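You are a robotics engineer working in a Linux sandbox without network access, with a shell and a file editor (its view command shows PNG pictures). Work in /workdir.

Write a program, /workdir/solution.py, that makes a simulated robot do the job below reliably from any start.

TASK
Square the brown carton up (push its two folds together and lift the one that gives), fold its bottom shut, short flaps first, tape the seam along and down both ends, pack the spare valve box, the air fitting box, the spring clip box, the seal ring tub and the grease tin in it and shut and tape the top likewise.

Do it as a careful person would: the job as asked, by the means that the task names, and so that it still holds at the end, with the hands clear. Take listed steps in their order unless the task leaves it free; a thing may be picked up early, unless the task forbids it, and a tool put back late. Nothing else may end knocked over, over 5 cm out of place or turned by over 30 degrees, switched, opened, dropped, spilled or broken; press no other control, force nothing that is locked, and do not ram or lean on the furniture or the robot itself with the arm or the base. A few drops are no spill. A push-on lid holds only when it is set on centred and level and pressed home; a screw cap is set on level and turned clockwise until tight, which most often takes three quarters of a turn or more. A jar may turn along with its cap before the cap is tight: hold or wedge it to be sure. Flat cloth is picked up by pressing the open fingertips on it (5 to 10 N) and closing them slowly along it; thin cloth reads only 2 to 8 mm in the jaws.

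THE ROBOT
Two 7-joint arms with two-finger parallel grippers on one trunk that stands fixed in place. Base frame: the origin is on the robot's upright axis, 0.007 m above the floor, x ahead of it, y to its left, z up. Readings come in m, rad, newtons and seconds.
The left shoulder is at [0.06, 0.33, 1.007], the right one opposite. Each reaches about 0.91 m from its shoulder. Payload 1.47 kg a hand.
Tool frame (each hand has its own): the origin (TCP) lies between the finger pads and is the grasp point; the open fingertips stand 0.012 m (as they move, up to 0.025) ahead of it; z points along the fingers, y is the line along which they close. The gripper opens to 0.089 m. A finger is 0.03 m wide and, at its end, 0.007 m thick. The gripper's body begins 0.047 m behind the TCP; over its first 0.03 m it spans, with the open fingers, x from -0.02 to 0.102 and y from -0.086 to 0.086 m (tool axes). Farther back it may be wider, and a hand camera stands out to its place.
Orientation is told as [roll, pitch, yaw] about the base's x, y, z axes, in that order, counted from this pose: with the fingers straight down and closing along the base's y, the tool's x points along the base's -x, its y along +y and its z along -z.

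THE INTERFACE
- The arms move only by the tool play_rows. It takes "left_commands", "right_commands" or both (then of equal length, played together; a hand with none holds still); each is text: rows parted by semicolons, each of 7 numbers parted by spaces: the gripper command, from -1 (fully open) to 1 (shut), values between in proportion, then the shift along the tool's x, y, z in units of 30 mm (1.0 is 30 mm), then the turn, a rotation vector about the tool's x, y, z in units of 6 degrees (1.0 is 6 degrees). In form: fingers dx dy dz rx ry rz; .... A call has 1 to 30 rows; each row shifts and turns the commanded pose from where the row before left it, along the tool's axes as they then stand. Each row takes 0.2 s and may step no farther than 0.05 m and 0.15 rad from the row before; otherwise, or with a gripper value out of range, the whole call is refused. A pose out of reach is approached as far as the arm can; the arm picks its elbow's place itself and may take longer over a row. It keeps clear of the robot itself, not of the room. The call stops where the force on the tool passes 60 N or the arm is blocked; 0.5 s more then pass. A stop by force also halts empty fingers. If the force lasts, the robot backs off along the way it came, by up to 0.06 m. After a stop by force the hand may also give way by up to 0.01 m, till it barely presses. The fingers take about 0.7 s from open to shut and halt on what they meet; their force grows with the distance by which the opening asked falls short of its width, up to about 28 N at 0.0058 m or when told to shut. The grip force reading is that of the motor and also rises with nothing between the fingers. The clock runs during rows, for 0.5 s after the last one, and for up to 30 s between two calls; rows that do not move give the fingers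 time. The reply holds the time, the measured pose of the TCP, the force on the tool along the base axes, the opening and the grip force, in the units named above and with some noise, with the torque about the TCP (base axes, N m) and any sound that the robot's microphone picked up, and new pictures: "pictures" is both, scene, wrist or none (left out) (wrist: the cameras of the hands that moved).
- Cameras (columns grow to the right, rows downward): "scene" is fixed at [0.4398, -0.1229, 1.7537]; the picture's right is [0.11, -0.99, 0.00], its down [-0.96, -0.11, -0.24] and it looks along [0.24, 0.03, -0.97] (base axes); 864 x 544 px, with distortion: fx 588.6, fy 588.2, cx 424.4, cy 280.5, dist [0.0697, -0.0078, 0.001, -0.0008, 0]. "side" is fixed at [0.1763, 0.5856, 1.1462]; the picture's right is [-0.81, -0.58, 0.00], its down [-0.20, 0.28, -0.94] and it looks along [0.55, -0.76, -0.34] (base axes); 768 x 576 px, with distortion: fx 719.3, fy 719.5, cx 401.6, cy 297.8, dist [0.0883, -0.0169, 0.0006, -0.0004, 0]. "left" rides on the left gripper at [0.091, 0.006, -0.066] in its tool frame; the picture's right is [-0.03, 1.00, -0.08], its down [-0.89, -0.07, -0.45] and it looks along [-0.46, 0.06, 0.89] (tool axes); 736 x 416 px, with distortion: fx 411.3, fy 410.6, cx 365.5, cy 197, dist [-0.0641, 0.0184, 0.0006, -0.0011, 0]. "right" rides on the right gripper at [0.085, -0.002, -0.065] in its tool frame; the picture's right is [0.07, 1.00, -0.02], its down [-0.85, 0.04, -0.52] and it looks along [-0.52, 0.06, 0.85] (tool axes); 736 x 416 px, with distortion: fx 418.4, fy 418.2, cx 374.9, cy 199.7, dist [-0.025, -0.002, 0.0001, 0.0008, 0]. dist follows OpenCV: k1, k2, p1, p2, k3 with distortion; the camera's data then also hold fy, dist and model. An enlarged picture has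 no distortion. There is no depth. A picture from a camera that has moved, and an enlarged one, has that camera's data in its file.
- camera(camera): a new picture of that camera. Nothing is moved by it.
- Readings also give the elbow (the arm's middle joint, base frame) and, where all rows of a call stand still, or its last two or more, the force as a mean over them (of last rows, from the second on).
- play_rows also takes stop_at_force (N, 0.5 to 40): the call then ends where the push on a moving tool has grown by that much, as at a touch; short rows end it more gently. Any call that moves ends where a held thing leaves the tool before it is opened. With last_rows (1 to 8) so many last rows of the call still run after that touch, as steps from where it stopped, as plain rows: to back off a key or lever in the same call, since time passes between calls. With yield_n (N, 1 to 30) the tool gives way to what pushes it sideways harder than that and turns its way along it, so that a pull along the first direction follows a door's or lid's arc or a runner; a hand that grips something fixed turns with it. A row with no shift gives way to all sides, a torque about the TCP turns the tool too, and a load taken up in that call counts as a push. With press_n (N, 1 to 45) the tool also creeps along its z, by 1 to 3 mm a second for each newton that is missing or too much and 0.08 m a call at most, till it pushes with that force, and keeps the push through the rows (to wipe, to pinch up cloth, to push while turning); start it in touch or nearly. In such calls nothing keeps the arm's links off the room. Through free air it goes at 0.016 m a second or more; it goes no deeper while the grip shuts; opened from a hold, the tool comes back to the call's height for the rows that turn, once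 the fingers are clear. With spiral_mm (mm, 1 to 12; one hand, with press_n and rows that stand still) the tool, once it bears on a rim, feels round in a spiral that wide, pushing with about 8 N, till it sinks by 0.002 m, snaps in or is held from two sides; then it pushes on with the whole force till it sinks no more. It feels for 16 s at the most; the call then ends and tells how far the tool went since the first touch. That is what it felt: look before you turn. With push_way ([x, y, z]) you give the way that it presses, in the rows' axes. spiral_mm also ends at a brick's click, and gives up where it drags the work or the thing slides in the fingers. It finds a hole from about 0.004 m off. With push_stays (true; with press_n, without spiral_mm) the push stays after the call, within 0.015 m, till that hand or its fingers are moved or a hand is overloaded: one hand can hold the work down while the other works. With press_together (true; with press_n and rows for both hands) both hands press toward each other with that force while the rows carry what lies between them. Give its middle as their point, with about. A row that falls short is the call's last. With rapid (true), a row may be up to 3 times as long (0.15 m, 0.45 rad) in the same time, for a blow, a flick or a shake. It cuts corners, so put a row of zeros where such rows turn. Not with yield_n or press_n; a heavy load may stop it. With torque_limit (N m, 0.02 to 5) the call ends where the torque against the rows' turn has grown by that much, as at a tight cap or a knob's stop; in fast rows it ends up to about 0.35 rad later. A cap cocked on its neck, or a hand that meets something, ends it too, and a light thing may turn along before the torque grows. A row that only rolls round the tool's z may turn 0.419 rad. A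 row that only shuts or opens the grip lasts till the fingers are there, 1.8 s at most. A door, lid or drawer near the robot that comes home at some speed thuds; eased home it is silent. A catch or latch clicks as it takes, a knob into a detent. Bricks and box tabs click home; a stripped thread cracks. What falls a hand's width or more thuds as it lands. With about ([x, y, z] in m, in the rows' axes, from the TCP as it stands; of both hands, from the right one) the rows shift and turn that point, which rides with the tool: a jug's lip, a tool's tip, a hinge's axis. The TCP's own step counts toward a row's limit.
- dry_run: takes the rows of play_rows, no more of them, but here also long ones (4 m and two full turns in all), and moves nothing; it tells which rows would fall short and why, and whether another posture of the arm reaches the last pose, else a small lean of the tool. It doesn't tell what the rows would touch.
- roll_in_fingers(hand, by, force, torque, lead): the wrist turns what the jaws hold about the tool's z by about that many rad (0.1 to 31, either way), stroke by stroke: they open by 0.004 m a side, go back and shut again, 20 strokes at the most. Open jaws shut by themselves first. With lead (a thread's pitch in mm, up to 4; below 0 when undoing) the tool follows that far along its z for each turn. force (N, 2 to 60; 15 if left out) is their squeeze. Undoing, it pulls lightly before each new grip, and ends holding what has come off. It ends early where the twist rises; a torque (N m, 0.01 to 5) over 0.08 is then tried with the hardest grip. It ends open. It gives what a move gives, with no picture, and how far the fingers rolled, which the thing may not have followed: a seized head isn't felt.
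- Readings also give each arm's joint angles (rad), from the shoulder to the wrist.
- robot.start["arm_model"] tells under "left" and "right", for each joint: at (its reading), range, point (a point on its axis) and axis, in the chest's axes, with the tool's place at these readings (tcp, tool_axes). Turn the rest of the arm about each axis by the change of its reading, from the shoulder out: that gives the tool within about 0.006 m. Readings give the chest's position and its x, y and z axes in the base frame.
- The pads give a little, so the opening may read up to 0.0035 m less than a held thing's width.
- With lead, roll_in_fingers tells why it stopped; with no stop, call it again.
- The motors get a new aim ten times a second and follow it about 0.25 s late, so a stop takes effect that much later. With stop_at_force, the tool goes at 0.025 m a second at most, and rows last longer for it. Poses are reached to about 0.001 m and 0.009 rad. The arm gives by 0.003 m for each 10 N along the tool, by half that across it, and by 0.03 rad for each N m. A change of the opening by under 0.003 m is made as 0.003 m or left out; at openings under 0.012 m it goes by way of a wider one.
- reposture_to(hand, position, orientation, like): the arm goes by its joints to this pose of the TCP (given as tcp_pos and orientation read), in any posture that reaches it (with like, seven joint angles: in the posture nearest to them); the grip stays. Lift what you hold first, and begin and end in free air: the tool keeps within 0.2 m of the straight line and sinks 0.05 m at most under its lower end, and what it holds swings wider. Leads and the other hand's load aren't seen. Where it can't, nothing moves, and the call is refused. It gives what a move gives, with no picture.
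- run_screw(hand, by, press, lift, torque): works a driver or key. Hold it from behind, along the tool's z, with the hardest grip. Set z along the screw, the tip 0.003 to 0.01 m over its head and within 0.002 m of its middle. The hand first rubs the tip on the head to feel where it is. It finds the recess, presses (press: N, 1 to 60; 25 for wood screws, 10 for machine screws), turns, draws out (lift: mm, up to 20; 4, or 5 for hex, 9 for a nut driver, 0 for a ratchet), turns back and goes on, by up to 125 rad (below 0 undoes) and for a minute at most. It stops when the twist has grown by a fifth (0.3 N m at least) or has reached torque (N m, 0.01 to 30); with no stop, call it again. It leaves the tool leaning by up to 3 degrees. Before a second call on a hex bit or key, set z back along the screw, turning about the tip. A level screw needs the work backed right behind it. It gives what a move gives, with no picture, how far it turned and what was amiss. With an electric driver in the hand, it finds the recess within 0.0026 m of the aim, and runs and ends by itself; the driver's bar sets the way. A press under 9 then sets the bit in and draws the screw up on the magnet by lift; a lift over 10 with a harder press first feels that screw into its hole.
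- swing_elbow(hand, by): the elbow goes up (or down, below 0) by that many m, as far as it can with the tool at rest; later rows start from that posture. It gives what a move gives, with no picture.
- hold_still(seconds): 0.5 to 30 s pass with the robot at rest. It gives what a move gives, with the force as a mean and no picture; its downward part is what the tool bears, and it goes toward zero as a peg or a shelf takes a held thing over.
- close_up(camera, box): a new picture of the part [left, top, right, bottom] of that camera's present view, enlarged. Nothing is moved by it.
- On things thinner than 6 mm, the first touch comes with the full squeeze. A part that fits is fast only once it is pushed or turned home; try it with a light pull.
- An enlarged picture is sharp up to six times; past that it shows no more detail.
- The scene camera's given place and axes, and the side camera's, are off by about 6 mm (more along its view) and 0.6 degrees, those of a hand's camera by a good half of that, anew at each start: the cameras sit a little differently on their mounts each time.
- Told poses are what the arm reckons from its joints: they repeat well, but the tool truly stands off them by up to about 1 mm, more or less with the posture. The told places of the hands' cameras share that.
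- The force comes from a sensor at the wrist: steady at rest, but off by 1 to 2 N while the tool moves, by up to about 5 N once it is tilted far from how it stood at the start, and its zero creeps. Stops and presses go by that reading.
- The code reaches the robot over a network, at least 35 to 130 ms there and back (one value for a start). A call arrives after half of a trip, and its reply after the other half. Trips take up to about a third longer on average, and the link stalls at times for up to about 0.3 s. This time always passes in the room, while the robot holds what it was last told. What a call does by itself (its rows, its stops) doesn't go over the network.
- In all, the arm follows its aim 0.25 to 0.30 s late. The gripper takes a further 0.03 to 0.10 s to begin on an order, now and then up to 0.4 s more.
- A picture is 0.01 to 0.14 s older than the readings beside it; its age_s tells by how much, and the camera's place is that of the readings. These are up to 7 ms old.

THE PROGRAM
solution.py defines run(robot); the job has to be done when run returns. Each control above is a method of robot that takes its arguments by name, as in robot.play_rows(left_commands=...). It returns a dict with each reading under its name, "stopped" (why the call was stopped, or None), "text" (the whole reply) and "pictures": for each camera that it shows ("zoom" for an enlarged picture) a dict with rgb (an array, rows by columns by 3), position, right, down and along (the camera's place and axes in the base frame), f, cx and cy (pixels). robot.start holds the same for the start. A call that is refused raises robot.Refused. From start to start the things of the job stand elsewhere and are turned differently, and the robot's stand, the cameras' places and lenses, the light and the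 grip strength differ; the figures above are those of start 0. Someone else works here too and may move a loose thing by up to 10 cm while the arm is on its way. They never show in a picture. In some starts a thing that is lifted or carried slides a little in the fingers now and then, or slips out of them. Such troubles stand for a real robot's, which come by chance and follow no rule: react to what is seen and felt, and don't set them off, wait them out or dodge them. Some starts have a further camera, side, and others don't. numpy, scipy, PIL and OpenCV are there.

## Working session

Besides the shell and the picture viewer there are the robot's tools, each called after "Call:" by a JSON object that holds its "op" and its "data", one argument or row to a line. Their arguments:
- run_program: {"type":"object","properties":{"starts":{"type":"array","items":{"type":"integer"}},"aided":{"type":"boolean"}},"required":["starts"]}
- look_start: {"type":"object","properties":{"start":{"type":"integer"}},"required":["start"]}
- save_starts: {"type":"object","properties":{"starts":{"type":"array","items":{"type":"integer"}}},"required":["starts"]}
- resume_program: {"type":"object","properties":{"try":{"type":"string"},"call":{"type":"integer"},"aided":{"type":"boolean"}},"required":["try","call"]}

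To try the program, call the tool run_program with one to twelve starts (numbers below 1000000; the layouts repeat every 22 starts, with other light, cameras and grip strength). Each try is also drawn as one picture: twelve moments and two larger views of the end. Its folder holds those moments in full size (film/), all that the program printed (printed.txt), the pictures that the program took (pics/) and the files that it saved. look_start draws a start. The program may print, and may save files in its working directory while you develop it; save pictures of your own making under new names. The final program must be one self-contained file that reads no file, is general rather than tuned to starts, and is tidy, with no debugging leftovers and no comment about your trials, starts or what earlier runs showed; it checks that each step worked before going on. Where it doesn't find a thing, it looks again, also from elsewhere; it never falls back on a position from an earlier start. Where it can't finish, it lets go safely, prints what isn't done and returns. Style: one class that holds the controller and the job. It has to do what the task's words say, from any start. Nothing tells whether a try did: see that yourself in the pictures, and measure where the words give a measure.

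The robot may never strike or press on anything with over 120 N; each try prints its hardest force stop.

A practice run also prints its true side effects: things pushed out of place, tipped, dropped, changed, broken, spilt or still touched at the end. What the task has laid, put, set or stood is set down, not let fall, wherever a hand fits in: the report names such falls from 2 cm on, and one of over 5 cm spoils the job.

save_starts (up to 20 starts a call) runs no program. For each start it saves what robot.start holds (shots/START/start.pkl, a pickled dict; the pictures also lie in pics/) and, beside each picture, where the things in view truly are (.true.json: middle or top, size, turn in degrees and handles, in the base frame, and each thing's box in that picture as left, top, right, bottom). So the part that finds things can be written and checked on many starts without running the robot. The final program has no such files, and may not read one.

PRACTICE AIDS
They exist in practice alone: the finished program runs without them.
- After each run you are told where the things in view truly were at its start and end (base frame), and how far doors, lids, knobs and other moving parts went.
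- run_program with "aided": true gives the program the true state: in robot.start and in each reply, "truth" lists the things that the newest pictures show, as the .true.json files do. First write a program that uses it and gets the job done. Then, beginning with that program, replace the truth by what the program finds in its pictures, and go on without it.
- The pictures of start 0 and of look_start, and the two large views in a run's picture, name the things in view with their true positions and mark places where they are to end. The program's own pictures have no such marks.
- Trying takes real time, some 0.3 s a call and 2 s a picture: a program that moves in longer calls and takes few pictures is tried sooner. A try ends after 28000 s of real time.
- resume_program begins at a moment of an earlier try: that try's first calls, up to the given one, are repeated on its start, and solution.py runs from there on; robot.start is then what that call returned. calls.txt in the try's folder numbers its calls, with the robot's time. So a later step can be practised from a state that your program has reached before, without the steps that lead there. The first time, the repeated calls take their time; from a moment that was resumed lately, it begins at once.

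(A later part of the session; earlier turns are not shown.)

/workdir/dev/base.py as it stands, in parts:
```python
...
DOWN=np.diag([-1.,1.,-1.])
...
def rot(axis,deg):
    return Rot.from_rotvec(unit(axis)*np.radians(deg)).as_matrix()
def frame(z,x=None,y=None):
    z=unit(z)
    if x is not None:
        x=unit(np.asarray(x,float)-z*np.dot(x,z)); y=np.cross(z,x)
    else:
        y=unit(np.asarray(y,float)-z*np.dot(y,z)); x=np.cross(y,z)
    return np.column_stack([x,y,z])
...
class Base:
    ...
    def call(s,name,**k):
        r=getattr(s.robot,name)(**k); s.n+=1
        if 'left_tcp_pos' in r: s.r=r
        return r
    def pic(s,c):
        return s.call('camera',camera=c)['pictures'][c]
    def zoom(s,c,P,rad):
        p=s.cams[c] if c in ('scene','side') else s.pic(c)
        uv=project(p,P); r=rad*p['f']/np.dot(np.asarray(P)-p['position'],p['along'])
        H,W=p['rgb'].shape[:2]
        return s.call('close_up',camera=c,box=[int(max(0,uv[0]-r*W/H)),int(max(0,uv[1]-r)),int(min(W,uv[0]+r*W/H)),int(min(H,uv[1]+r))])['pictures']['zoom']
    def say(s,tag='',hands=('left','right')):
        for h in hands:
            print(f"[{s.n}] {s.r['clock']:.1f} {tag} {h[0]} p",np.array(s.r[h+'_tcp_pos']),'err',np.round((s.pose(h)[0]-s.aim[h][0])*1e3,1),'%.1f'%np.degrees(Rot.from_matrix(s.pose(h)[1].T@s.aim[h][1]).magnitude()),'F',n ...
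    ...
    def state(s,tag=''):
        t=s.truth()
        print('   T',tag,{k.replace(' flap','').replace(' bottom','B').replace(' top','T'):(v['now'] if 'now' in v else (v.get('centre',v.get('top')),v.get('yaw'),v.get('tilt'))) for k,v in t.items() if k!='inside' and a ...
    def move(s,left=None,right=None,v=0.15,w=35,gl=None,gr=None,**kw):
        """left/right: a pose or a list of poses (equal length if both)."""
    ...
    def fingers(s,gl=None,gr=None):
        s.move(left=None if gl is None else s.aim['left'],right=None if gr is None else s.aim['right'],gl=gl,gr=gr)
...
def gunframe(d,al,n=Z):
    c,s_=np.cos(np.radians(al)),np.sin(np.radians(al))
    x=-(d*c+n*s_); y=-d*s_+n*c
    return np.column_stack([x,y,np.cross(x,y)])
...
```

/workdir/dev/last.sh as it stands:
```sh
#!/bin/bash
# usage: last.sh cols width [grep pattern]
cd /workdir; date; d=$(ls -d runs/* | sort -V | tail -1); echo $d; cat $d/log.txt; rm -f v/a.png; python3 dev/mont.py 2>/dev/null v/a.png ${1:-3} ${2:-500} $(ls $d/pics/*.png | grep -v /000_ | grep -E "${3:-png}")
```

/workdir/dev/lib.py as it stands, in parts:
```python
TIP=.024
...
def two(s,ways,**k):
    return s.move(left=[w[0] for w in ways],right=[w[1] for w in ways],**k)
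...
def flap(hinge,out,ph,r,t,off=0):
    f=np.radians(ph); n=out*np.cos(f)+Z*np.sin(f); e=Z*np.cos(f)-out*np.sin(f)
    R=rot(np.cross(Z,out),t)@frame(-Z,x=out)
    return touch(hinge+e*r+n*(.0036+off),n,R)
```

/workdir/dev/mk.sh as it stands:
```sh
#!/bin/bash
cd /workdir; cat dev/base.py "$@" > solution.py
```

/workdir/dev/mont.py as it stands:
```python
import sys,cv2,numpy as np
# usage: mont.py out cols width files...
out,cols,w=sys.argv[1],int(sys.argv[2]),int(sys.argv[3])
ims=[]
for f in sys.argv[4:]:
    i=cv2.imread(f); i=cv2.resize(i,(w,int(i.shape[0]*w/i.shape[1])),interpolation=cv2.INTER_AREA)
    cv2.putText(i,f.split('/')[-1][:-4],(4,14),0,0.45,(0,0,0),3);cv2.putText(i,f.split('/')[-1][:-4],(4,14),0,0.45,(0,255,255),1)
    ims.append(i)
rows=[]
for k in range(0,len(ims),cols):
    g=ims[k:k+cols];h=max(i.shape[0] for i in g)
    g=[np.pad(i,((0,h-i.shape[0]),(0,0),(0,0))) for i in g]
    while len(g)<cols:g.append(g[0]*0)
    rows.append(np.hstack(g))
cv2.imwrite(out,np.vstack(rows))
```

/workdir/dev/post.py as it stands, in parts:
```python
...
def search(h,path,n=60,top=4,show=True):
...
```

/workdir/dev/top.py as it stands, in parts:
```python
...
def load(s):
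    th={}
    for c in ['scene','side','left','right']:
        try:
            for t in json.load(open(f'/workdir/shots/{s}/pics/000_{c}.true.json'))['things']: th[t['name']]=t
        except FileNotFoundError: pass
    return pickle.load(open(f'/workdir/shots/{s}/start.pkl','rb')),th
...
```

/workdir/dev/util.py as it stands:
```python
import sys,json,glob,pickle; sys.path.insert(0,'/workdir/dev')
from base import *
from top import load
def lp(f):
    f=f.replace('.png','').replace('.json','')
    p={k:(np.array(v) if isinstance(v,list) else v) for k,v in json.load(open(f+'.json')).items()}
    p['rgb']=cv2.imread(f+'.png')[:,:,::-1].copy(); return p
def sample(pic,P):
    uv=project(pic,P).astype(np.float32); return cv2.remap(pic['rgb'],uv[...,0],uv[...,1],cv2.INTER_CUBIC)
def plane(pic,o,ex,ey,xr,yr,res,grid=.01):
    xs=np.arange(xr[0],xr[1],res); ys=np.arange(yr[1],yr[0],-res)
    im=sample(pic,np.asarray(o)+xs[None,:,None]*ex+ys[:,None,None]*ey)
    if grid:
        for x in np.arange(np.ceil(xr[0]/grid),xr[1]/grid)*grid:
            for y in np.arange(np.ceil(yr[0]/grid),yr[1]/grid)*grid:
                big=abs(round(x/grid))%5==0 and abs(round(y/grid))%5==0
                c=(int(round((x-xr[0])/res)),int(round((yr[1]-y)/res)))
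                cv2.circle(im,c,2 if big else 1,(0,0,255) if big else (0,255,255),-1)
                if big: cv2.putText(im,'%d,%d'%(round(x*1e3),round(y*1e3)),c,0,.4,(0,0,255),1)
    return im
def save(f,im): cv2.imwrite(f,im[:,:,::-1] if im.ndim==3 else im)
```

View /workdir/v/a.png

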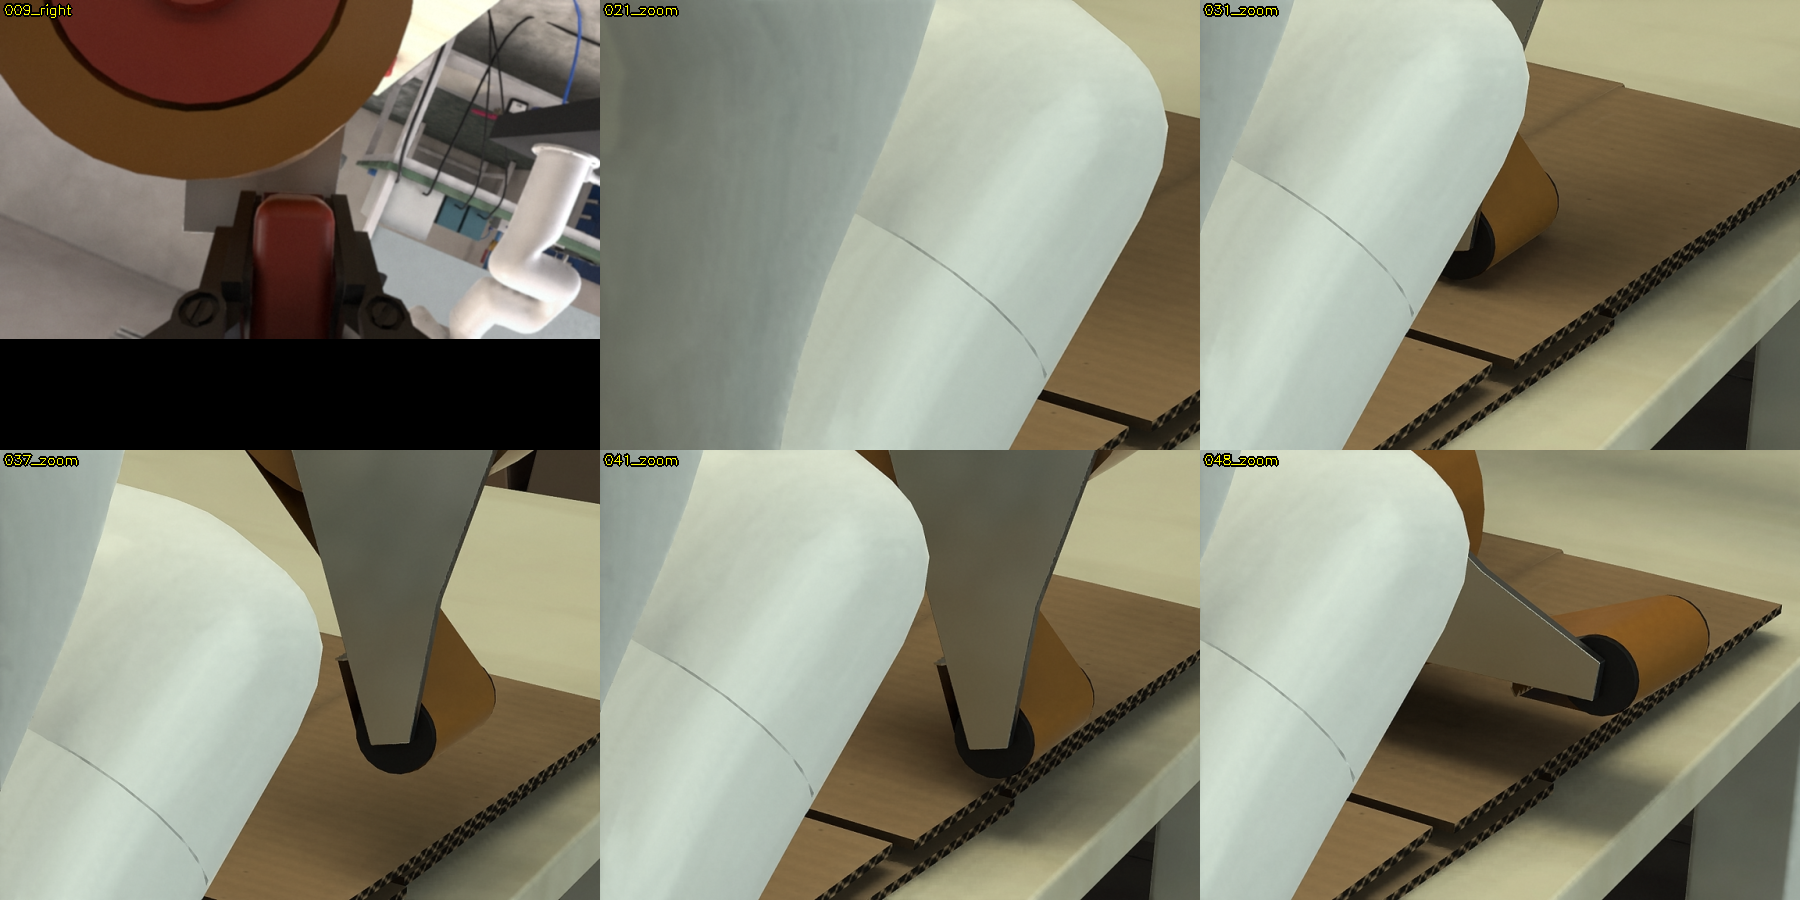

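```bash
cd /workdir && cat > dev/k4.py <<'E'
import sys; sys.path.insert(0,'dev')
from post import *
gp=np.array([-.187,.033,0.0])
zt=.753
for gt in (30,):
 Rg=rot(Y,-gt)@rot(Z,180)@DOWN
 def gun(c,Gn): return (np.array(c)+Gn@gp,Gn@Rg)
 for C in ([.62,-.1],[.68,-.05]):
  for psi in (90,105,120,135,150):
    for top in (.194,.115):
        d=rot(Z,psi)@X; c=np.array([*C,zt+top])
        P=[gun(c-d*.16-Z*.06,gunframe(d,120)),gun(c-d*.136+Z*.012,gunframe(d,115)),gun(c+Z*.012,gunframe(d,85)),gun(c+d*.136+Z*.012,gunframe(d,40)),gun(c+d*.136-Z*.06,gunframe(d,25)),gun(c+d*.14-Z*.07,gunframe(d,60))]
        r=search('right',P,n=24,show=False)
        print(gt,C,psi,top,len(r),*(['sc %.2f marg %.2f step %.2f ez %.2f wz %.2f ey %.2f'%r[0][:6],r[0][6][0].round(1).tolist(),r[0][6][-1].round(1).tolist()] if r else []))
E
python3 dev/k4.py
```

```text
30 [0.62, -0.1] 90 0.194 3 sc -0.55 marg 0.45 step 0.32 ez 1.04 wz 1.06 ey 0.07 [1.4, -0.5, -1.6, 2.4, -0.8, -0.3, -2.5] [0.9, 0.5, -0.0, 1.4, -1.3, 1.1, -1.9]
30 [0.62, -0.1] 90 0.115 4 sc -0.89 marg 0.32 step 0.33 ez 1.01 wz 0.99 ey 0.07 [-1.6, 0.9, 1.4, 2.1, -2.7, 0.1, -0.9] [-1.9, -0.6, 2.7, 1.5, -1.1, 0.9, -1.8]
30 [0.62, -0.1] 105 0.194 6 sc -0.26 marg 0.28 step 0.08 ez 1.13 wz 1.07 ey 0.10 [1.7, -1.1, -1.6, 2.1, -1.0, 0.2, -2.8] [1.5, 0.3, -0.8, 1.8, -1.2, 0.6, -1.9]
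30 [0.62, -0.1] 105 0.115 9 sc 0.27 marg 0.85 step 0.15 ez 1.14 wz 1.01 ey 0.15 [-1.1, 0.9, 0.9, 1.7, -2.2, -0.4, -1.4] [0.0, 0.6, 1.1, 1.9, -1.9, 1.2, -1.7]
30 [0.62, -0.1] 120 0.194 4 sc -0.65 marg 0.12 step 0.12 ez 1.03 wz 1.01 ey 0.07 [2.5, -0.5, -2.6, 1.6, 1.1, 0.7, 1.9] [2.2, 0.8, -1.5, 2.2, 0.7, -0.0, 2.8]
30 [0.62, -0.1] 120 0.115 9 sc 0.40 marg 0.61 step 0.17 ez 1.06 wz 1.02 ey 0.21 [-0.4, 1.2, 0.2, 0.6, -2.2, -1.0, -1.0] [-0.3, 0.4, 1.2, 2.2, -2.0, 0.8, -1.7]
30 [0.62, -0.1] 135 0.194 5 sc -0.17 marg 0.48 step 0.20 ez 1.15 wz 0.97 ey 0.13 [2.6, -0.9, -2.4, 1.1, 0.6, 1.0, 2.2] [2.5, -0.0, -1.5, 2.4, 1.1, -0.6, 1.8]
30 [0.62, -0.1] 135 0.115 5 sc -0.05 marg 0.56 step 0.11 ez 1.11 wz 0.90 ey 0.09 [-0.7, 1.1, 1.0, 1.2, 0.4, 0.8, 2.2] [-1.4, -0.2, 2.3, 2.5, 0.5, -0.6, 2.5]
30 [0.62, -0.1] 150 0.194 0
30 [0.62, -0.1] 150 0.115 0
30 [0.68, -0.05] 90 0.194 0
30 [0.68, -0.05] 90 0.115 0
30 [0.68, -0.05] 105 0.194 1 sc -0.92 marg 0.02 step 0.10 ez 0.90 wz 1.06 ey 0.13 [-1.0, 2.0, 2.1, 1.8, -2.0, 1.1, -2.6] [0.0, 1.2, 1.6, 1.5, -2.4, 1.6, -2.2]
30 [0.68, -0.05] 105 0.115 1 sc -0.94 marg 0.02 step 0.11 ez 0.89 wz 0.99 ey 0.13 [-1.2, 2.0, 1.9, 1.8, -2.0, 0.8, -2.6] [0.0, 1.3, 1.5, 1.6, -2.4, 1.6, -2.1]
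30 [0.68, -0.05] 120 0.194 2 sc -0.86 marg 0.02 step 0.20 ez 1.03 wz 1.01 ey 0.04 [0.1, 0.7, -0.4, 1.3, 1.5, 1.0, 2.0] [1.9, 0.8, -1.3, 1.9, 0.6, 0.0, 2.9]
30 [0.68, -0.05] 120 0.115 3 sc -1.05 marg 0.16 step 0.23 ez 0.94 wz 0.93 ey 0.04 [0.1, 0.7, -0.3, 1.4, 1.6, 0.9, 1.8] [1.9, 1.0, -1.2, 1.8, 1.3, -0.0, 2.4]
30 [0.68, -0.05] 135 0.194 0
30 [0.68, -0.05] 135 0.115 0
30 [0.68, -0.05] 150 0.194 0
30 [0.68, -0.05] 150 0.115 0
```

```bash
cd /workdir && cat > dev/k4.py <<'E'
import sys; sys.path.insert(0,'dev')
from post import *
gp=np.array([-.187,.033,0.0])
zt=.753
for gt,fl in ((30,180),(10,180),(0,0),(20,0)):
 Rg=rot(Y,-gt)@rot(Z,fl)@DOWN
 def gun(c,Gn): return (np.array(c)+Gn@gp,Gn@Rg)
 for C in ([.65,-.12],):
  for psi in (90,110,130,150,180):
    for top in (.194,.115):
        d=rot(Z,psi)@X; c=np.array([*C,zt+top])
        P=[gun(c-d*.15-Z*.05,gunframe(d,97)),gun(c-d*.136+Z*.012,gunframe(d,95)),gun(c+Z*.012,gunframe(d,80)),gun(c+d*.136+Z*.012,gunframe(d,45)),gun(c+d*.136-Z*.06,gunframe(d,40)),gun(c+d*.15-Z*.07,gunframe(d,75))]
        r=search('right',P,n=20,show=False)
        print(gt,fl,psi,top,len(r),*(['sc %.2f marg %.2f step %.2f ez %.2f wz %.2f ey %.2f'%r[0][:6],r[0][6][0].round(1).tolist(),r[0][6][-1].round(1).tolist()] if r else []))
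for n in range(22):
    t=[v for k,v in load(n)[1].items() if 'gun' in k]
    if t:
        G=rot(Z,t[0]['yaw']); p=np.array(t[0]['centre'])+G@([.1415,-.0505,0]+gp); print(n,p.round(2),t[0]['yaw'],'%.2f'%np.hypot(p[0]-.06,p[1]+.33),end=' | ')
E
python3 dev/k4.py
```

```text
30 180 90 0.194 4 sc 0.14 marg 0.66 step 0.13 ez 1.16 wz 1.13 ey 0.11 [0.8, -0.1, -1.0, 2.3, -0.9, -0.2, -2.3] [1.1, 0.4, -0.4, 1.6, -1.1, 0.7, -1.8]
30 180 90 0.115 6 sc -0.00 marg 0.73 step 0.13 ez 1.12 wz 1.05 ey 0.07 [1.7, -0.5, -1.7, 2.2, -2.2, 0.2, -1.3] [1.4, 0.6, -0.9, 1.7, -0.9, 0.4, -1.7]
30 180 110 0.194 11 sc -0.13 marg 0.61 step 0.14 ez 1.06 wz 1.16 ey 0.04 [0.4, 0.6, -1.0, 1.5, -1.5, -1.0, -1.4] [1.7, 0.9, -1.6, 1.6, -2.1, -0.5, -0.6]
30 180 110 0.115 9 sc 0.10 marg 0.92 step 0.30 ez 1.23 wz 1.08 ey 0.18 [-0.8, 0.6, 0.7, 1.7, -2.0, -0.3, -1.6] [0.6, 0.2, 0.0, 2.0, -1.8, 0.4, -1.4]
30 180 130 0.194 5 sc -0.15 marg 0.39 step 0.17 ez 1.22 wz 1.04 ey 0.14 [2.5, -0.5, -2.4, 1.5, 0.8, 0.6, 1.9] [2.2, -0.1, -1.4, 2.3, 1.1, -0.3, 1.9]
30 180 130 0.115 5 sc -0.05 marg 0.34 step 0.25 ez 1.20 wz 0.98 ey 0.21 [-0.9, 0.8, 1.1, 1.7, 0.4, 0.3, 1.9] [-0.4, 0.4, 1.3, 2.4, 0.8, -0.7, 2.0]
30 180 150 0.194 6 sc 0.12 marg 0.42 step 0.21 ez 1.15 wz 1.05 ey 0.28 [0.1, 0.9, -0.6, 0.8, 1.5, 1.4, 1.8] [1.6, -0.5, -1.0, 2.5, 0.6, -0.1, 1.8]
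30 180 150 0.115 4 sc -0.22 marg 0.27 step 0.15 ez 1.14 wz 1.05 ey 0.15 [2.7, -1.0, -2.5, 1.0, 0.5, 0.9, 1.8] [2.4, 0.5, -1.9, 2.4, 2.0, 0.7, 0.9]
30 180 180 0.194 0
30 180 180 0.115 0
10 180 90 0.194 5 sc -0.16 marg 0.32 step 0.11 ez 1.19 wz 1.10 ey 0.11 [1.4, -0.6, -1.4, 2.2, -2.7, 0.5, -0.8] [1.4, 0.5, -0.9, 1.8, -1.7, 0.6, -1.2]
10 180 90 0.115 3 sc -0.52 marg 0.08 step 0.14 ez 1.14 wz 1.03 ey 0.07 [1.6, -0.6, -1.6, 2.3, -3.0, 0.6, -0.6] [1.6, 0.8, -1.1, 1.8, -1.7, 0.4, -0.9]
10 180 110 0.194 8 sc -0.28 marg 0.02 step 0.12 ez 1.14 wz 1.10 ey 0.30 [1.9, -1.1, -1.6, 1.8, -2.6, 0.1, -1.5] [2.5, -0.6, -1.6, 2.1, -2.4, 0.9, -1.3]
10 180 110 0.115 6 sc -0.14 marg 0.02 step 0.09 ez 1.11 wz 1.03 ey 0.28 [-1.3, 1.2, 1.4, 1.9, -3.0, 0.2, -1.2] [-0.5, 0.6, 1.3, 2.2, -2.6, 1.0, -1.2]
10 180 130 0.194 6 sc 0.01 marg 0.23 step 0.16 ez 1.13 wz 1.03 ey 0.31 [-1.0, 0.8, 1.3, 1.7, 1.1, 0.2, 1.3] [-0.6, 1.2, 1.7, 2.4, 0.5, -1.1, 1.4]
10 180 130 0.115 5 sc -0.13 marg 0.05 step 0.12 ez 1.06 wz 1.04 ey 0.35 [-0.8, 1.3, 1.3, 1.1, -2.9, -0.5, -1.4] [-0.9, 0.8, 1.5, 2.3, -3.0, 0.7, -1.1]
10 180 150 0.194 6 sc 0.29 marg 0.34 step 0.14 ez 1.18 wz 1.13 ey 0.32 [0.0, 0.8, -0.2, 1.1, 1.7, 1.2, 1.4] [0.4, -0.2, 0.1, 2.4, 2.2, 0.7, 0.5]
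10 180 150 0.115 6 sc 0.21 marg 0.25 step 0.13 ez 1.16 wz 1.05 ey 0.31 [-0.1, 0.9, -0.1, 1.2, 1.7, 1.2, 1.3] [0.2, -0.1, 0.2, 2.5, 2.3, 0.9, 0.3]
10 180 180 0.194 0
10 180 180 0.115 0
0 0 90 0.194 4 sc -0.39 marg 0.26 step 0.23 ez 1.05 wz 1.01 ey 0.10 [-0.9, 0.5, 1.1, 2.4, 0.1, -1.1, -0.4] [0.4, 1.0, 0.8, 1.5, 0.7, -1.4, -1.3]
0 0 90 0.115 3 sc -0.56 marg 0.19 step 0.21 ez 1.00 wz 0.92 ey 0.09 [-0.8, 0.8, 1.0, 2.4, -0.0, -1.3, -0.5] [0.4, 1.1, 0.8, 1.5, 0.6, -1.5, -1.2]
0 0 110 0.194 5 sc 0.21 marg 0.41 step 0.10 ez 1.20 wz 0.97 ey 0.18 [-0.5, 0.5, 0.4, 2.1, -0.7, -1.0, 0.3] [0.3, 0.5, 0.6, 2.1, 0.5, -1.2, -0.8]
0 0 110 0.115 5 sc -0.02 marg 0.22 step 0.08 ez 1.13 wz 0.89 ey 0.18 [-1.0, 1.0, 1.0, 2.1, -0.6, -0.9, -0.4] [0.1, 0.9, 0.9, 2.0, 0.3, -1.4, -1.0]
0 0 130 0.194 4 sc 0.25 marg 0.36 step 0.16 ez 1.13 wz 0.96 ey 0.27 [-0.7, 1.0, 0.8, 1.3, -1.7, -0.7, 0.9] [-0.3, 0.5, 1.0, 2.4, -0.1, -1.1, -0.6]
0 0 130 0.115 3 sc 0.11 marg 0.19 step 0.14 ez 1.09 wz 0.88 ey 0.24 [-0.6, 1.1, 0.7, 1.3, -1.5, -0.8, 0.7] [-0.1, 0.7, 0.8, 2.4, -0.2, -1.3, -0.7]
0 0 150 0.194 3 sc 0.14 marg 0.41 step 0.11 ez 1.02 wz 0.97 ey 0.45 [-0.8, 1.5, 1.7, 1.3, -0.2, 0.6, -1.2] [-1.1, 1.1, 1.5, 2.6, -0.5, -0.6, -1.1]
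0 0 150 0.115 4 sc -0.03 marg 0.36 step 0.10 ez 0.98 wz 0.91 ey 0.45 [-0.8, 1.7, 1.7, 1.3, -0.3, 0.5, -1.3] [-1.0, 1.3, 1.3, 2.6, -0.6, -0.6, -1.2]
0 0 180 0.194 0
0 0 180 0.115 0
20 0 90 0.194 5 sc -0.02 marg 0.84 step 0.10 ez 1.15 wz 1.10 ey 0.08 [1.3, 0.5, -1.7, 2.3, -0.8, -0.7, 1.2] [1.7, 0.7, -1.3, 1.8, -0.9, 0.3, 1.4]
20 0 90 0.115 5 sc -0.18 marg 0.52 step 0.18 ez 1.13 wz 1.04 ey 0.07 [1.1, 1.0, -1.6, 2.3, -0.6, -1.1, 1.5] [1.6, 0.8, -1.2, 1.8, -1.0, 0.2, 1.7]
20 0 110 0.194 9 sc 0.36 marg 0.50 step 0.13 ez 1.22 wz 1.12 ey 0.27 [-1.1, 0.7, 1.2, 1.6, -2.6, -0.2, 2.0] [-0.5, 0.3, 1.3, 2.0, -2.0, 0.6, 1.7]
20 0 110 0.115 7 sc 0.05 marg 0.19 step 0.09 ez 1.18 wz 1.05 ey 0.26 [-1.2, 0.9, 1.3, 1.7, -2.9, -0.0, 2.1] [-0.4, 0.5, 1.2, 2.1, -2.3, 0.8, 1.9]
20 0 130 0.194 5 sc 0.15 marg 0.70 step 0.25 ez 1.14 wz 1.02 ey 0.20 [2.1, -1.1, -1.7, 1.7, -0.3, 0.2, -0.7] [1.0, 0.0, -0.4, 2.5, 0.0, -0.6, -0.3]
20 0 130 0.115 4 sc 0.18 marg 0.32 step 0.13 ez 1.10 wz 0.95 ey 0.22 [-1.0, 1.2, 1.4, 1.8, -0.4, 0.1, -0.7] [-0.3, 0.5, 1.1, 2.5, 0.3, -0.9, -0.8]
20 0 150 0.194 7 sc 0.12 marg 0.36 step 0.14 ez 1.12 wz 1.01 ey 0.31 [2.5, -1.1, -1.9, 1.1, 0.1, 0.8, -1.1] [1.8, -0.6, -1.4, 2.6, -0.6, -0.4, -0.4]
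20 0 150 0.115 3 sc -0.32 marg 0.33 step 0.24 ez 1.05 wz 0.94 ey 0.14 [2.4, -1.4, -1.7, 1.2, -0.3, 0.7, -1.1] [1.1, 0.4, -1.0, 2.4, -0.9, -1.2, 0.3]
20 0 180 0.194 0
20 0 180 0.115 0
```

```bash
cd /workdir && cat >> dev/lib.py <<'E'
def hd(a): return rot(Z,a)@X
def leaning(a,t,roll=0):
    return rot(np.cross(Z,hd(a)),t)@frame(-Z,x=hd(a+roll))
def poke(p,n,R,rho=.005):
    m=-R.T@n
    return (np.asarray(p)-R@(np.array([np.clip(m[0]*4,-1,1)*(.015-rho),np.clip(m[1]*4,-1,1)*(.007-rho),TIP-rho])+rho*m),R)
def onflap(hinge,out,ph,r,off=0):
    f=np.radians(ph); n=out*np.cos(f)+Z*np.sin(f); e=Z*np.cos(f)-out*np.sin(f)
    return hinge+e*r+n*(.0036+off),n
E
cat > dev/e5.py <<'E'
def main(s):
    zt=.753; c=np.array([.621,-.1,zt+.186])
    p,R=s.aim['left']; q,Q=s.aim['right']
    RR=frame(-Z,x=-Y); g=lambda a,dz=0:(c+rot(Z,a)@[-.087,0,.07+dz],rot(Z,a)@RR)
    s.move(left=[(p+[0,.05,.06],R),(p+[0,.12,.06],R)],right=[(q+Z*.06,Q),g(0,.06),g(0)],gl=0)
    s.fingers(gr=0)
    s.move(right=[g(a) for a in range(10,61,10)]); s.f('yawed')
    s.fingers(gr=.04); s.move(right=g(60,.06)); s.pic('scene'); s.state()
    d=hd(150); o=hd(60); H=c+Z*.004
    RL=leaning(105,30); RR=leaning(-105,30)
    both=lambda ph,off=0:(poke(*onflap(H+o*.085,o,ph,.068,off),RL),poke(*onflap(H-o*.085,-o,ph,.068,off),RR))
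    w=both(0,.03)
    two(s,[[(p+Z*.05,R) for p,R in w],w,both(0,.005)],gr=0); s.say()
    for ph in (5,10,20,40,60,75,88):
        two(s,[both(ph)],v=.06); s.f(str(ph),'left right'); s.state()
    s.pic('side')
    s.move(right=both(90,-.006)[1],v=.03); s.f('pin'); s.state()
    s.move(left=[both(ph,.005)[0] for ph in (70,50,35,25)]); s.state()
    def hold(ph,off=0):
        p,n=onflap(H+o*.085+d*.028,o,ph,.052,off); p,R=poke(p,n,RL)
        return p-hd(15)*.047+R[:,2]*.012,R
    p,R=hold(30,.01)
    s.move(left=[(s.aim['left'][0]+Z*.04,R),(p+Z*.05,R),(p,R)],gl=.0888)
    for ph in (45,60,75,90):
        s.move(left=hold(ph),v=.06); s.f(str(ph),'left right'); s.state()
    s.move(left=hold(90,-.008),v=.06); s.f('press','left right')
    p,R=s.aim['right']; s.move(right=[(p+Z*.03,R),(p+[0,-.25,.08],R)]); s.f('free','left'); s.state()
    s.pic('side'); s.zoom('scene',c,.17)
E
dev/mk.sh dev/lib.py dev/e5.py
```

```text
(no output)
```

Call:
{"op": "resume_program", "data": {
  "try": "runs/016_start0",
  "call": 99,
  "aided": true
}}

```text
start 0: the program ran to its end; ended at 225 s after 27 calls; force stops 8, the hardest at 68 N; side effects: none; picture: runs/017_start0/film.png
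truly, at the start (base frame, m): brown carton middle [0.663, -0.14, 0.755], turned -93.0 degrees; spare valve box middle [0.867, 0.066, 0.772], turned 9.0 degrees; brown carton inside top [0.618, -0.138, 0.841], turned -93.0 degrees; air fitting box middle [0.684, 0.23, 0.77], turned -161.0 degrees; spring clip box middle [0.73, 0.094, 0.768], turned 33.0 degrees; seal ring tub middle [0.617, 0.053, 0.773], turned -44.0 degrees; grease tin middle [0.535, 0.214, 0.769], turned -116.0 degrees; brown carton back bottom flap middle [0.56, -0.305, 0.764], turned to 0.0 degrees (shut 90.0, open 0.0); brown carton front bottom flap middle [0.569, -0.135, 0.755], turned to 0.0 degrees (shut 90.0, open 0.0); brown carton right bottom flap middle [0.562, -0.34, 0.758], turned to -0.0 degrees (shut 90.0, open 0.0); brown carton left bottom flap middle [0.575, -0.1, 0.761], turned to 0.0 degrees (shut 90.0, open 0.0); brown carton back wall middle [0.654, -0.31, 0.764], turned to 178.0 degrees (shut 90.0, open 0.0); brown carton left wall middle [0.664, -0.105, 0.761], turned to 2.0 degrees (shut 90.0, open 0.0); brown carton back top flap middle [0.747, -0.315, 0.764], turned to 0.0 degrees (shut 90.0, open 0.0)
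truly, at the end (base frame, m): brown carton middle [0.61, -0.261, 0.755], turned -3.0 degrees; spare valve box middle [0.8, 0.3, 0.772], turned 0.0 degrees; brown carton inside top [0.608, -0.306, 0.841], turned -3.0 degrees; air fitting box middle [0.684, 0.23, 0.77], turned -161.0 degrees; spring clip box middle [0.68, 0.35, 0.768], turned 0.0 degrees; seal ring tub middle [0.561, 0.32, 0.773], turned -24.0 degrees; grease tin middle [0.535, 0.214, 0.769], turned -116.0 degrees; brown carton back top flap middle [0.621, -0.168, 0.925], turned to 4.1 degrees (shut 90.0, open 0.0); brown carton back bottom flap middle [0.612, -0.355, 0.929], turned to -0.9 degrees (shut 90.0, open 0.0); brown carton back wall middle [0.616, -0.262, 0.928], turned to 92.3 degrees (shut 90.0, open 0.0); brown carton left bottom flap middle [0.527, -0.323, 0.84], turned to 63.8 degrees (shut 90.0, open 0.0); brown carton left top flap middle [0.496, -0.166, 0.841], turned to 1.2 degrees (shut 90.0, open 0.0); brown carton right bottom flap middle [0.693, -0.331, 0.843], turned to 63.2 degrees (shut 90.0, open 0.0); brown carton right top flap middle [0.739, -0.177, 0.841], turned to -0.3 degrees (shut 90.0, open 0.0); brown carton front bottom flap middle [0.606, -0.355, 0.755], turned to 0.6 degrees (shut 90.0, open 0.0); red tape gun middle [0.744, -0.55, 0.782], turned -21.0 degrees
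truly, parts that move: brown carton back bottom flap turns from 90 (shut) to 0 (open) degrees: 0 at the start, -0.9 to 5.6 on the way, -0.9 at the end; brown carton front bottom flap turns from 90 (shut) to 0 (open) degrees: 0 at the start, 0 to 5.6 on the way, 0.6 at the end; brown carton right bottom flap turns from 90 (shut) to 0 (open) degrees: -0 at the start, -0 to 125.2 on the way, 63.2 at the end; brown carton left bottom flap turns from 90 (shut) to 0 (open) degrees: 0 at the start, 0 to 126 on the way, 63.8 at the end; brown carton back wall turns from 90 (shut) to 0 (open) degrees: 178 at the start, 89.6 to 178 on the way, 92.3 at the end; brown carton left wall turns from 90 (shut) to 0 (open) degrees: 2 at the start, 2 to 90.4 on the way, 89.9 at the end; brown carton back top flap turns from 90 (shut) to 0 (open) degrees: 0 at the start, 0 to 5.3 on the way, 4.1 at the end; brown carton right wall turns from 90 (shut) to 0 (open) degrees: 84 at the start, 84 to 90.4 on the way, 89.9 at the end
```

```bash
cd /workdir && dev/last.sh 4 450 'side|zoom'
```

```text
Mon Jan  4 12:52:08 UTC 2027
runs/017_start0
[4] yawed r F[0.1 -0.1 2.3] e[1.2 -0.1 0.7] 
   T  {'brown carton': ([0.58, -0.176, 0.889], -30.0, 90), 'leftB': 65.1, 'rightB': 64.6, 'back wall': 92.5, 'left wall': 87.5, 'right wall': 87.5}
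[8] 191.4  l p [0.6682 0.0033 1.024 ] err [ 0.7 -0.1  1.5] 0.1 F [ 0.  -0.6  0.2] M [0.1 0.  0. ] o 0.0  [0.2, 0.5, 0.3, 1.3, 0.3, 1.0, 2.1]
[8] 191.4  r p [ 0.5655 -0.2029  1.0221] err [ 0.4 -0.5 -0.4] 0.3 F [ 0.8  0.  -1.8] M [0.15 0.05 0.04] o 0.0  [0.2, 0.0, -0.1, 2.0, 0.6, 1.1, 1.6]
[9] 5 l F[1.3 1.6 0.3] e[1.6 1.9 0.4] r F[-0.7 -2.5 -1.6] e[0.8 -2.0 -0.8] 
   T  {'brown carton': ([0.58, -0.176, 0.889], -32.0, 90), 'frontB': 5.0, 'backB': 4.9, 'back wall': 90.3, 'leftB': 65.1, 'rightB': 64.6, 'left wall': 89.7, 'right wall': 89.7}
[10] 10 l F[4.0 6.2 -0.1] e[4.4 6.9 1.2] r F[-3.1 -7.1 -2.4] e[-0.1 -5.2 -0.6] 
   T  {'brown carton': ([0.582, -0.174, 0.889], -32.0, 90), 'frontB': 5.4, 'backB': 5.4, 'back wall': 90.1, 'leftB': 65.1, 'rightB': 64.6, 'left wall': 89.9, 'right wall': 89.9}
[11] 20 l F[9.5 17.3 1.2] e[11.7 19.5 2.1] r F[-10.0 -18.9 1.1] e[0.5 -13.5 1.0] 
   T  {'brown carton': ([0.588, -0.174, 0.889], -31.0, 90), 'frontB': 5.6, 'backB': 5.6, 'leftB': 65.1, 'back wall': 90.1, 'rightB': 64.6, 'left wall': 89.9, 'right wall': 89.9}
[12] 40 l F[1.4 1.2 0.6] e[0.0 0.0 0.0] r F[-0.3 -2.4 -1.9] e[0.0 0.0 0.0] stops so far: 1 | stopped in row 3 (left hand): the arm was blocked; the commanded pose is now the measured one
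   T  {'brown carton': ([0.6, -0.172, 0.889], -29.0, 90), 'frontB': 5.4, 'backB': 5.4, 'leftB': 65.1, 'back wall': 90.1, 'rightB': 64.8, 'left wall': 89.9, 'right wall': 89.9, 'frontT': -1.4, 'backT': 1.3}
[13] 60 l F[0.4 3.4 2.6] e[0.0 0.0 0.0] r F[-1.4 -4.9 1.6] e[0.0 0.0 0.0] stops so far: 2 | stopped in row 7 (left hand): the arm was blocked; the commanded pose is now the measured one
   T  {'brown carton': ([0.618, -0.156, 0.889], -28.0, 90), 'frontB': 5.5, 'backB': 5.5, 'leftB': 65.3, 'back wall': 90.1, 'rightB': 65.0, 'left wall': 89.9, 'right wall': 89.9, 'frontT': -2.9, 'backT': 5.3}
[14] 75 l F[0.6 1.1 1.5] e[0.0 0.0 0.0] r F[1.9 -2.0 -1.6] e[0.0 0.0 0.0] stops so far: 3, the hardest at 62 N | stopped in row 10 (left hand): the force on the tool passed its limit at 62 N (the readings are from after the 
   T  {'brown carton': ([0.628, -0.143, 0.889], -28.0, 90), 'frontB': 5.5, 'backB': 4.6, 'back wall': 90.1, 'leftB': 65.4, 'rightB': 65.0, 'left wall': 89.9, 'right wall': 89.9, 'frontT': -3.0, 'backT': 4.3}
[15] 88 l F[1.9 0.7 0.7] e[0.0 0.0 0.0] r F[0.5 -2.5 -1.2] e[0.0 0.0 0.0] stops so far: 4, the hardest at 62 N | stopped in row 10 (left hand): the force on the tool passed its limit at 62 N (the readings are from after the 
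   T  {'brown carton': ([0.629, -0.146, 0.89], -27.0, 90), 'frontB': 5.4, 'backB': 5.4, 'back wall': 90.1, 'leftB': 65.3, 'rightB': 65.0, 'left wall': 89.9, 'right wall': 89.9, 'frontT': -2.5, 'backT': 3.3}
[17] pin r F[-7.7 -27.8 13.7] e[6.2 -17.9 13.5] stops so far: 4, the hardest at 62 N
   T  {'brown carton': ([0.64, -0.116, 0.885], -28.0, 89), 'frontB': 5.5, 'backB': 5.6, 'back wall': 90.1, 'leftB': 65.2, 'rightB': 65.0, 'left wall': 89.9, 'frontT': -20.2, 'right wall': 89.9, 'backT': 4.2}
   T  {'brown carton': ([0.641, -0.123, 0.888], -28.0, 86), 'frontB': 4.6, 'backB': 5.5, 'back wall': 90.1, 'leftB': 65.3, 'rightB': 65.1, 'left wall': 89.9, 'frontT': -12.5, 'right wall': 89.9, 'backT': 4.1}
[20] 45 l F[-0.3 3.7 4.3] e[0.0 0.0 0.0] r F[1.0 -4.8 -3.8] e[4.7 -73.1 -12.9] stops so far: 7, the hardest at 65 N | stopped in row 8 (left hand): the force on the tool passed its limit at 65 N (the readings are from after the s
   T  {'brown carton': ([0.651, -0.118, 0.882], -1.0, 56), 'backB': 5.5, 'frontB': 5.5, 'back wall': 90.1, 'leftB': 65.4, 'rightB': 65.3, 'left wall': 89.9, 'backT': 4.1, 'right wall': 89.9, 'frontT': 6.8}
[21] 60 l F[-0.1 2.3 5.0] e[0.0 0.0 0.0] r F[1.7 -4.1 -4.9] e[3.4 -91.6 -26.1] stops so far: 8, the hardest at 67 N | stopped in row 8 (left hand): the force on the tool passed its limit at 67 N (the readings are from after the s
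   T  {'brown carton': ([0.649, -0.128, 0.875], -2.0, 52), 'backB': 5.5, 'frontB': 5.6, 'back wall': 90.1, 'leftB': 65.5, 'rightB': 65.4, 'left wall': 89.9, 'backT': 4.1, 'right wall': 89.9, 'frontT': 6.5}
[22] 75 l F[-0.8 4.5 3.4] e[0.0 0.0 0.0] r F[1.0 -5.0 -4.7] e[0.3 -105.5 -36.4] stops so far: 9, the hardest at 67 N | stopped in row 8 (left hand): the force on the tool passed its limit at 64 N (the readings are from after the s
   T  {'brown carton': ([0.646, -0.137, 0.868], -3.0, 49), 'backB': 5.6, 'frontB': 5.6, 'back wall': 90.1, 'leftB': 65.5, 'rightB': 65.5, 'left wall': 89.9, 'backT': 4.1, 'right wall': 89.9, 'frontT': 6.3}
[23] 90 l F[0.1 3.1 4.2] e[0.0 0.0 0.0] r F[1.7 -4.8 -5.4] e[-2.0 -118.8 -47.8] stops so far: 10, the hardest at 68 N | stopped in row 8 (left hand): the force on the tool passed its limit at 68 N (the readings are from after the 
   T  {'brown carton': ([0.644, -0.145, 0.862], -4.0, 45), 'frontB': 5.6, 'backB': 5.6, 'back wall': 90.1, 'leftB': 65.6, 'rightB': 65.5, 'left wall': 89.9, 'backT': 4.1, 'right wall': 89.9, 'frontT': 6.1}
[24] press l F[-0.5 3.2 3.4] e[0.0 0.0 0.0] r F[1.7 -5.6 -5.3] e[-3.7 -128.0 -55.9] stops so far: 11, the hardest at 68 N | stopped in row 8 (left hand): the force on the tool passed its limit at 66 N (the readings are from after the 
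[25] free l F[-0.2 -0.9 0.5] e[-0.4 -0.6 -2.0] stops so far: 11, the hardest at 68 N
   T  {'brown carton': ([0.61, -0.261, 0.755], -3.0, 0), 'backT': 4.1, 'back wall': 92.3, 'leftB': 63.8, 'leftT': 1.2, 'rightB': 63.2}
```

View /workdir/v/a.png

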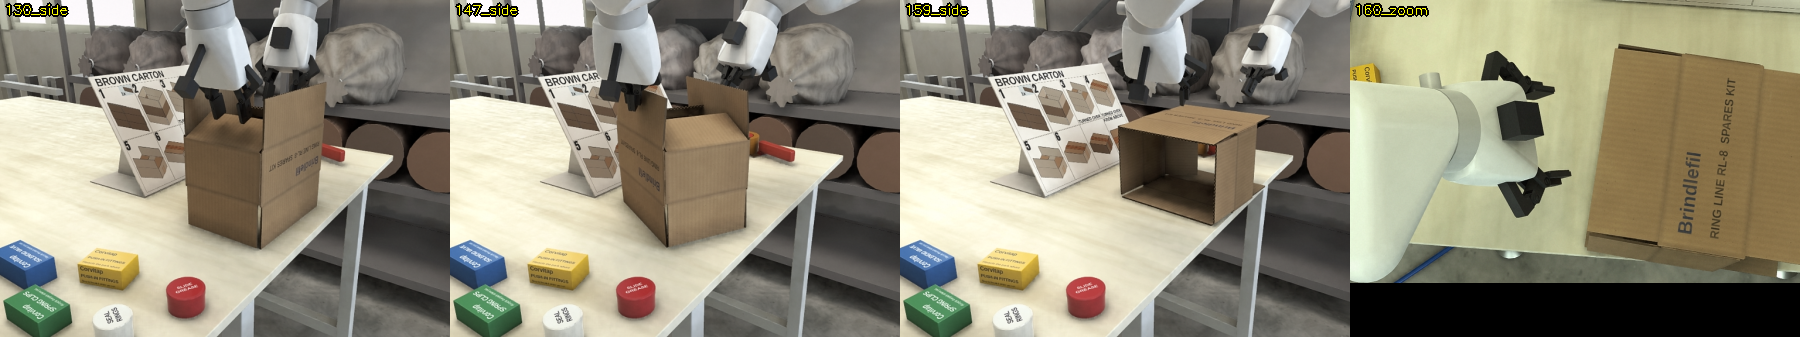

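```bash
cd /workdir
cat > dev/e6.py <<'E'
def main(s):
    zt=.753; H=np.array([.621,-.1,zt+.186])
    fl=lambda ph,r=.055,off=0:[flap(H+o*.12,o,ph,r,np.interp(ph,[0,90,135,170],[25,15,0,-5]),off) for o in (Y,-Y)]
    two(s,[fl(ph) for ph in (70,90,110,125)],v=.08)
    for ph in (135,143,150,157,164,171):
        two(s,[fl(ph)],v=.04); s.f(str(ph),'left right'); s.state()
        if np.linalg.norm(s.r['left_wrist_force'])>9: break
    top=ph
    two(s,[fl(ph,off=.005) for ph in range(top,50,-15)],v=.08); s.state()
    for k in range(2):
        two(s,[fl(ph) for ph in range(top-90,top+1,15)],v=.08); s.f('again','left'); 
        if k: s.call('hold_still',seconds=20); s.f('held','left')
        s.state()
        two(s,[fl(ph,off=.005) for ph in range(top,50,-15)],v=.08); s.state()
    s.call('hold_still',seconds=20); s.state()
E
sed -i "s/if k!='inside' and abs/if k not in ('inside','back wall','right wall') and abs/" dev/base.py
dev/mk.sh dev/lib.py dev/e6.py
```

```text
(no output)
```

Call:
{"op": "resume_program", "data": {
  "try": "runs/016_start0",
  "call": 99,
  "aided": true
}}

```text
start 0: the program ran to its end; ended at 241 s after 15 calls; force stops 0; side effects: none; picture: runs/018_start0/film.png
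truly, at the start (base frame, m): brown carton middle [0.663, -0.14, 0.755], turned -93.0 degrees; spare valve box middle [0.867, 0.066, 0.772], turned 9.0 degrees; brown carton inside top [0.618, -0.138, 0.841], turned -93.0 degrees; air fitting box middle [0.684, 0.23, 0.77], turned -161.0 degrees; spring clip box middle [0.73, 0.094, 0.768], turned 33.0 degrees; seal ring tub middle [0.617, 0.053, 0.773], turned -44.0 degrees; grease tin middle [0.535, 0.214, 0.769], turned -116.0 degrees; brown carton back bottom flap middle [0.56, -0.305, 0.764], turned to 0.0 degrees (shut 90.0, open 0.0); brown carton front bottom flap middle [0.569, -0.135, 0.755], turned to 0.0 degrees (shut 90.0, open 0.0); brown carton right bottom flap middle [0.562, -0.34, 0.758], turned to -0.0 degrees (shut 90.0, open 0.0); brown carton left bottom flap middle [0.575, -0.1, 0.761], turned to 0.0 degrees (shut 90.0, open 0.0); brown carton back wall middle [0.654, -0.31, 0.764], turned to 178.0 degrees (shut 90.0, open 0.0); brown carton left wall middle [0.664, -0.105, 0.761], turned to 2.0 degrees (shut 90.0, open 0.0); brown carton back top flap middle [0.747, -0.315, 0.764], turned to 0.0 degrees (shut 90.0, open 0.0)
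truly, at the end (base frame, m): brown carton middle [0.533, -0.101, 0.889], turned -89.0 degrees; spare valve box middle [0.8, 0.3, 0.772], turned 0.0 degrees; brown carton inside top [0.62, -0.1, 0.934], turned -89.0 degrees; air fitting box middle [0.684, 0.23, 0.77], turned -161.0 degrees; spring clip box middle [0.68, 0.35, 0.768], turned 0.0 degrees; seal ring tub middle [0.561, 0.32, 0.773], turned -24.0 degrees; grease tin middle [0.535, 0.214, 0.769], turned -116.0 degrees; brown carton right bottom flap middle [0.622, -0.181, 0.928], turned to 101.3 degrees (shut 90.0, open 0.0); brown carton left bottom flap middle [0.618, -0.022, 0.926], turned to 103.1 degrees (shut 90.0, open 0.0); brown carton right wall middle [0.622, -0.223, 0.889], turned to 88.7 degrees (shut 90.0, open 0.0); brown carton left wall middle [0.618, 0.021, 0.889], turned to 88.7 degrees (shut 90.0, open 0.0); brown carton back bottom flap middle [0.707, -0.101, 0.983], turned to 0.0 degrees (shut 90.0, open 0.0); brown carton front bottom flap middle [0.533, -0.101, 0.983], turned to 0.0 degrees (shut 90.0, open 0.0); brown carton back wall middle [0.707, -0.101, 0.889], turned to 91.3 degrees (shut 90.0, open 0.0); brown carton right top flap middle [0.622, -0.223, 0.799], turned to -0.0 degrees (shut 90.0, open 0.0); brown carton left top flap middle [0.618, 0.021, 0.799], turned to 0.0 degrees (shut 90.0, open 0.0)
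truly, parts that move: brown carton back bottom flap turns from 90 (shut) to 0 (open) degrees: 0 at the start, 0 to 0 on the way, 0 at the end; brown carton front bottom flap turns from 90 (shut) to 0 (open) degrees: 0 at the start, 0 to 0 on the way, 0 at the end; brown carton right bottom flap turns from 90 (shut) to 0 (open) degrees: -0 at the start, -0 to 165.8 on the way, 101.3 at the end; brown carton left bottom flap turns from 90 (shut) to 0 (open) degrees: 0 at the start, 0 to 169.3 on the way, 103.1 at the end; brown carton back wall turns from 90 (shut) to 0 (open) degrees: 178 at the start, 90.6 to 178 on the way, 91.3 at the end; brown carton left wall turns from 90 (shut) to 0 (open) degrees: 2 at the start, 2 to 89.4 on the way, 88.7 at the end; brown carton back top flap turns from 90 (shut) to 0 (open) degrees: 0 at the start, 0 to 0.6 on the way, 0.6 at the end; brown carton right wall turns from 90 (shut) to 0 (open) degrees: 89.4 at the start, 88.7 to 89.4 on the way, 88.7 at the end
```

```bash
cd /workdir && dev/last.sh 4 450 'side|zoom'
```

```text
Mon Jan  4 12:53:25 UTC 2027
runs/018_start0
[3] 135 l F[-0.5 -1.4 3.6] e[-0.4 -1.6 2.9] r F[0.6 2.0 2.3] e[0.5 1.3 1.2] 
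   T  {'brown carton': ([0.534, -0.101, 0.889], -89.0, 90), 'leftB': 130.0, 'rightB': 128.9, 'left wall': 88.8}
[4] 143 l F[-0.4 -1.5 2.9] e[-0.4 -2.0 2.3] r F[1.0 2.9 1.6] e[-0.1 0.7 0.9] 
   T  {'brown carton': ([0.534, -0.101, 0.889], -90.0, 90), 'leftB': 138.7, 'rightB': 137.5, 'left wall': 88.9}
[5] 150 l F[-0.1 -2.1 3.0] e[-0.3 -1.4 2.2] r F[0.3 2.5 1.8] e[0.2 0.5 0.7] 
   T  {'brown carton': ([0.534, -0.101, 0.889], -90.0, 90), 'leftB': 146.1, 'rightB': 144.8, 'left wall': 88.9}
[6] 157 l F[0.2 -2.6 2.5] e[-0.5 -1.5 1.7] r F[0.7 2.1 1.3] e[-0.1 0.8 1.0] 
   T  {'brown carton': ([0.534, -0.101, 0.889], -90.0, 90), 'leftB': 153.7, 'rightB': 151.2, 'left wall': 89.0}
[7] 164 l F[0.5 -2.8 1.8] e[-0.3 -1.0 1.7] r F[-0.5 2.1 1.7] e[0.3 0.6 0.7] 
   T  {'brown carton': ([0.534, -0.101, 0.889], -89.0, 90), 'leftB': 161.4, 'rightB': 158.3, 'left wall': 88.9}
[8] 171 l F[0.1 -2.9 1.9] e[0.0 -0.5 0.9] r F[0.3 2.8 1.5] e[0.3 0.7 0.8] 
   T  {'brown carton': ([0.534, -0.102, 0.889], -89.0, 90), 'leftB': 169.3, 'rightB': 164.9, 'left wall': 89.1}
   T  {'brown carton': ([0.533, -0.101, 0.889], -89.0, 90), 'rightB': 90.0, 'leftB': 91.8, 'left wall': 89.2}
[10] again l F[0.2 -3.0 0.6] e[0.0 -0.9 0.8] 
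   T  {'brown carton': ([0.533, -0.101, 0.889], -89.0, 90), 'leftB': 168.5, 'rightB': 165.8, 'left wall': 89.1}
   T  {'brown carton': ([0.533, -0.101, 0.889], -89.0, 90), 'rightB': 92.9, 'leftB': 94.6, 'left wall': 88.8}
[12] again l F[0.2 -2.6 2.0] e[-0.1 -0.5 1.0] 
[13] held l F[0.4 -2.5 1.5] e[-0.2 -0.7 0.8] 
   T  {'brown carton': ([0.533, -0.101, 0.889], -89.0, 90), 'leftB': 168.5, 'rightB': 165.5, 'left wall': 88.8}
   T  {'brown carton': ([0.533, -0.101, 0.889], -89.0, 90), 'rightB': 101.3, 'leftB': 103.1, 'left wall': 88.7}
   T  {'brown carton': ([0.533, -0.101, 0.889], -89.0, 90), 'rightB': 101.3, 'leftB': 103.1, 'left wall': 88.7}
```

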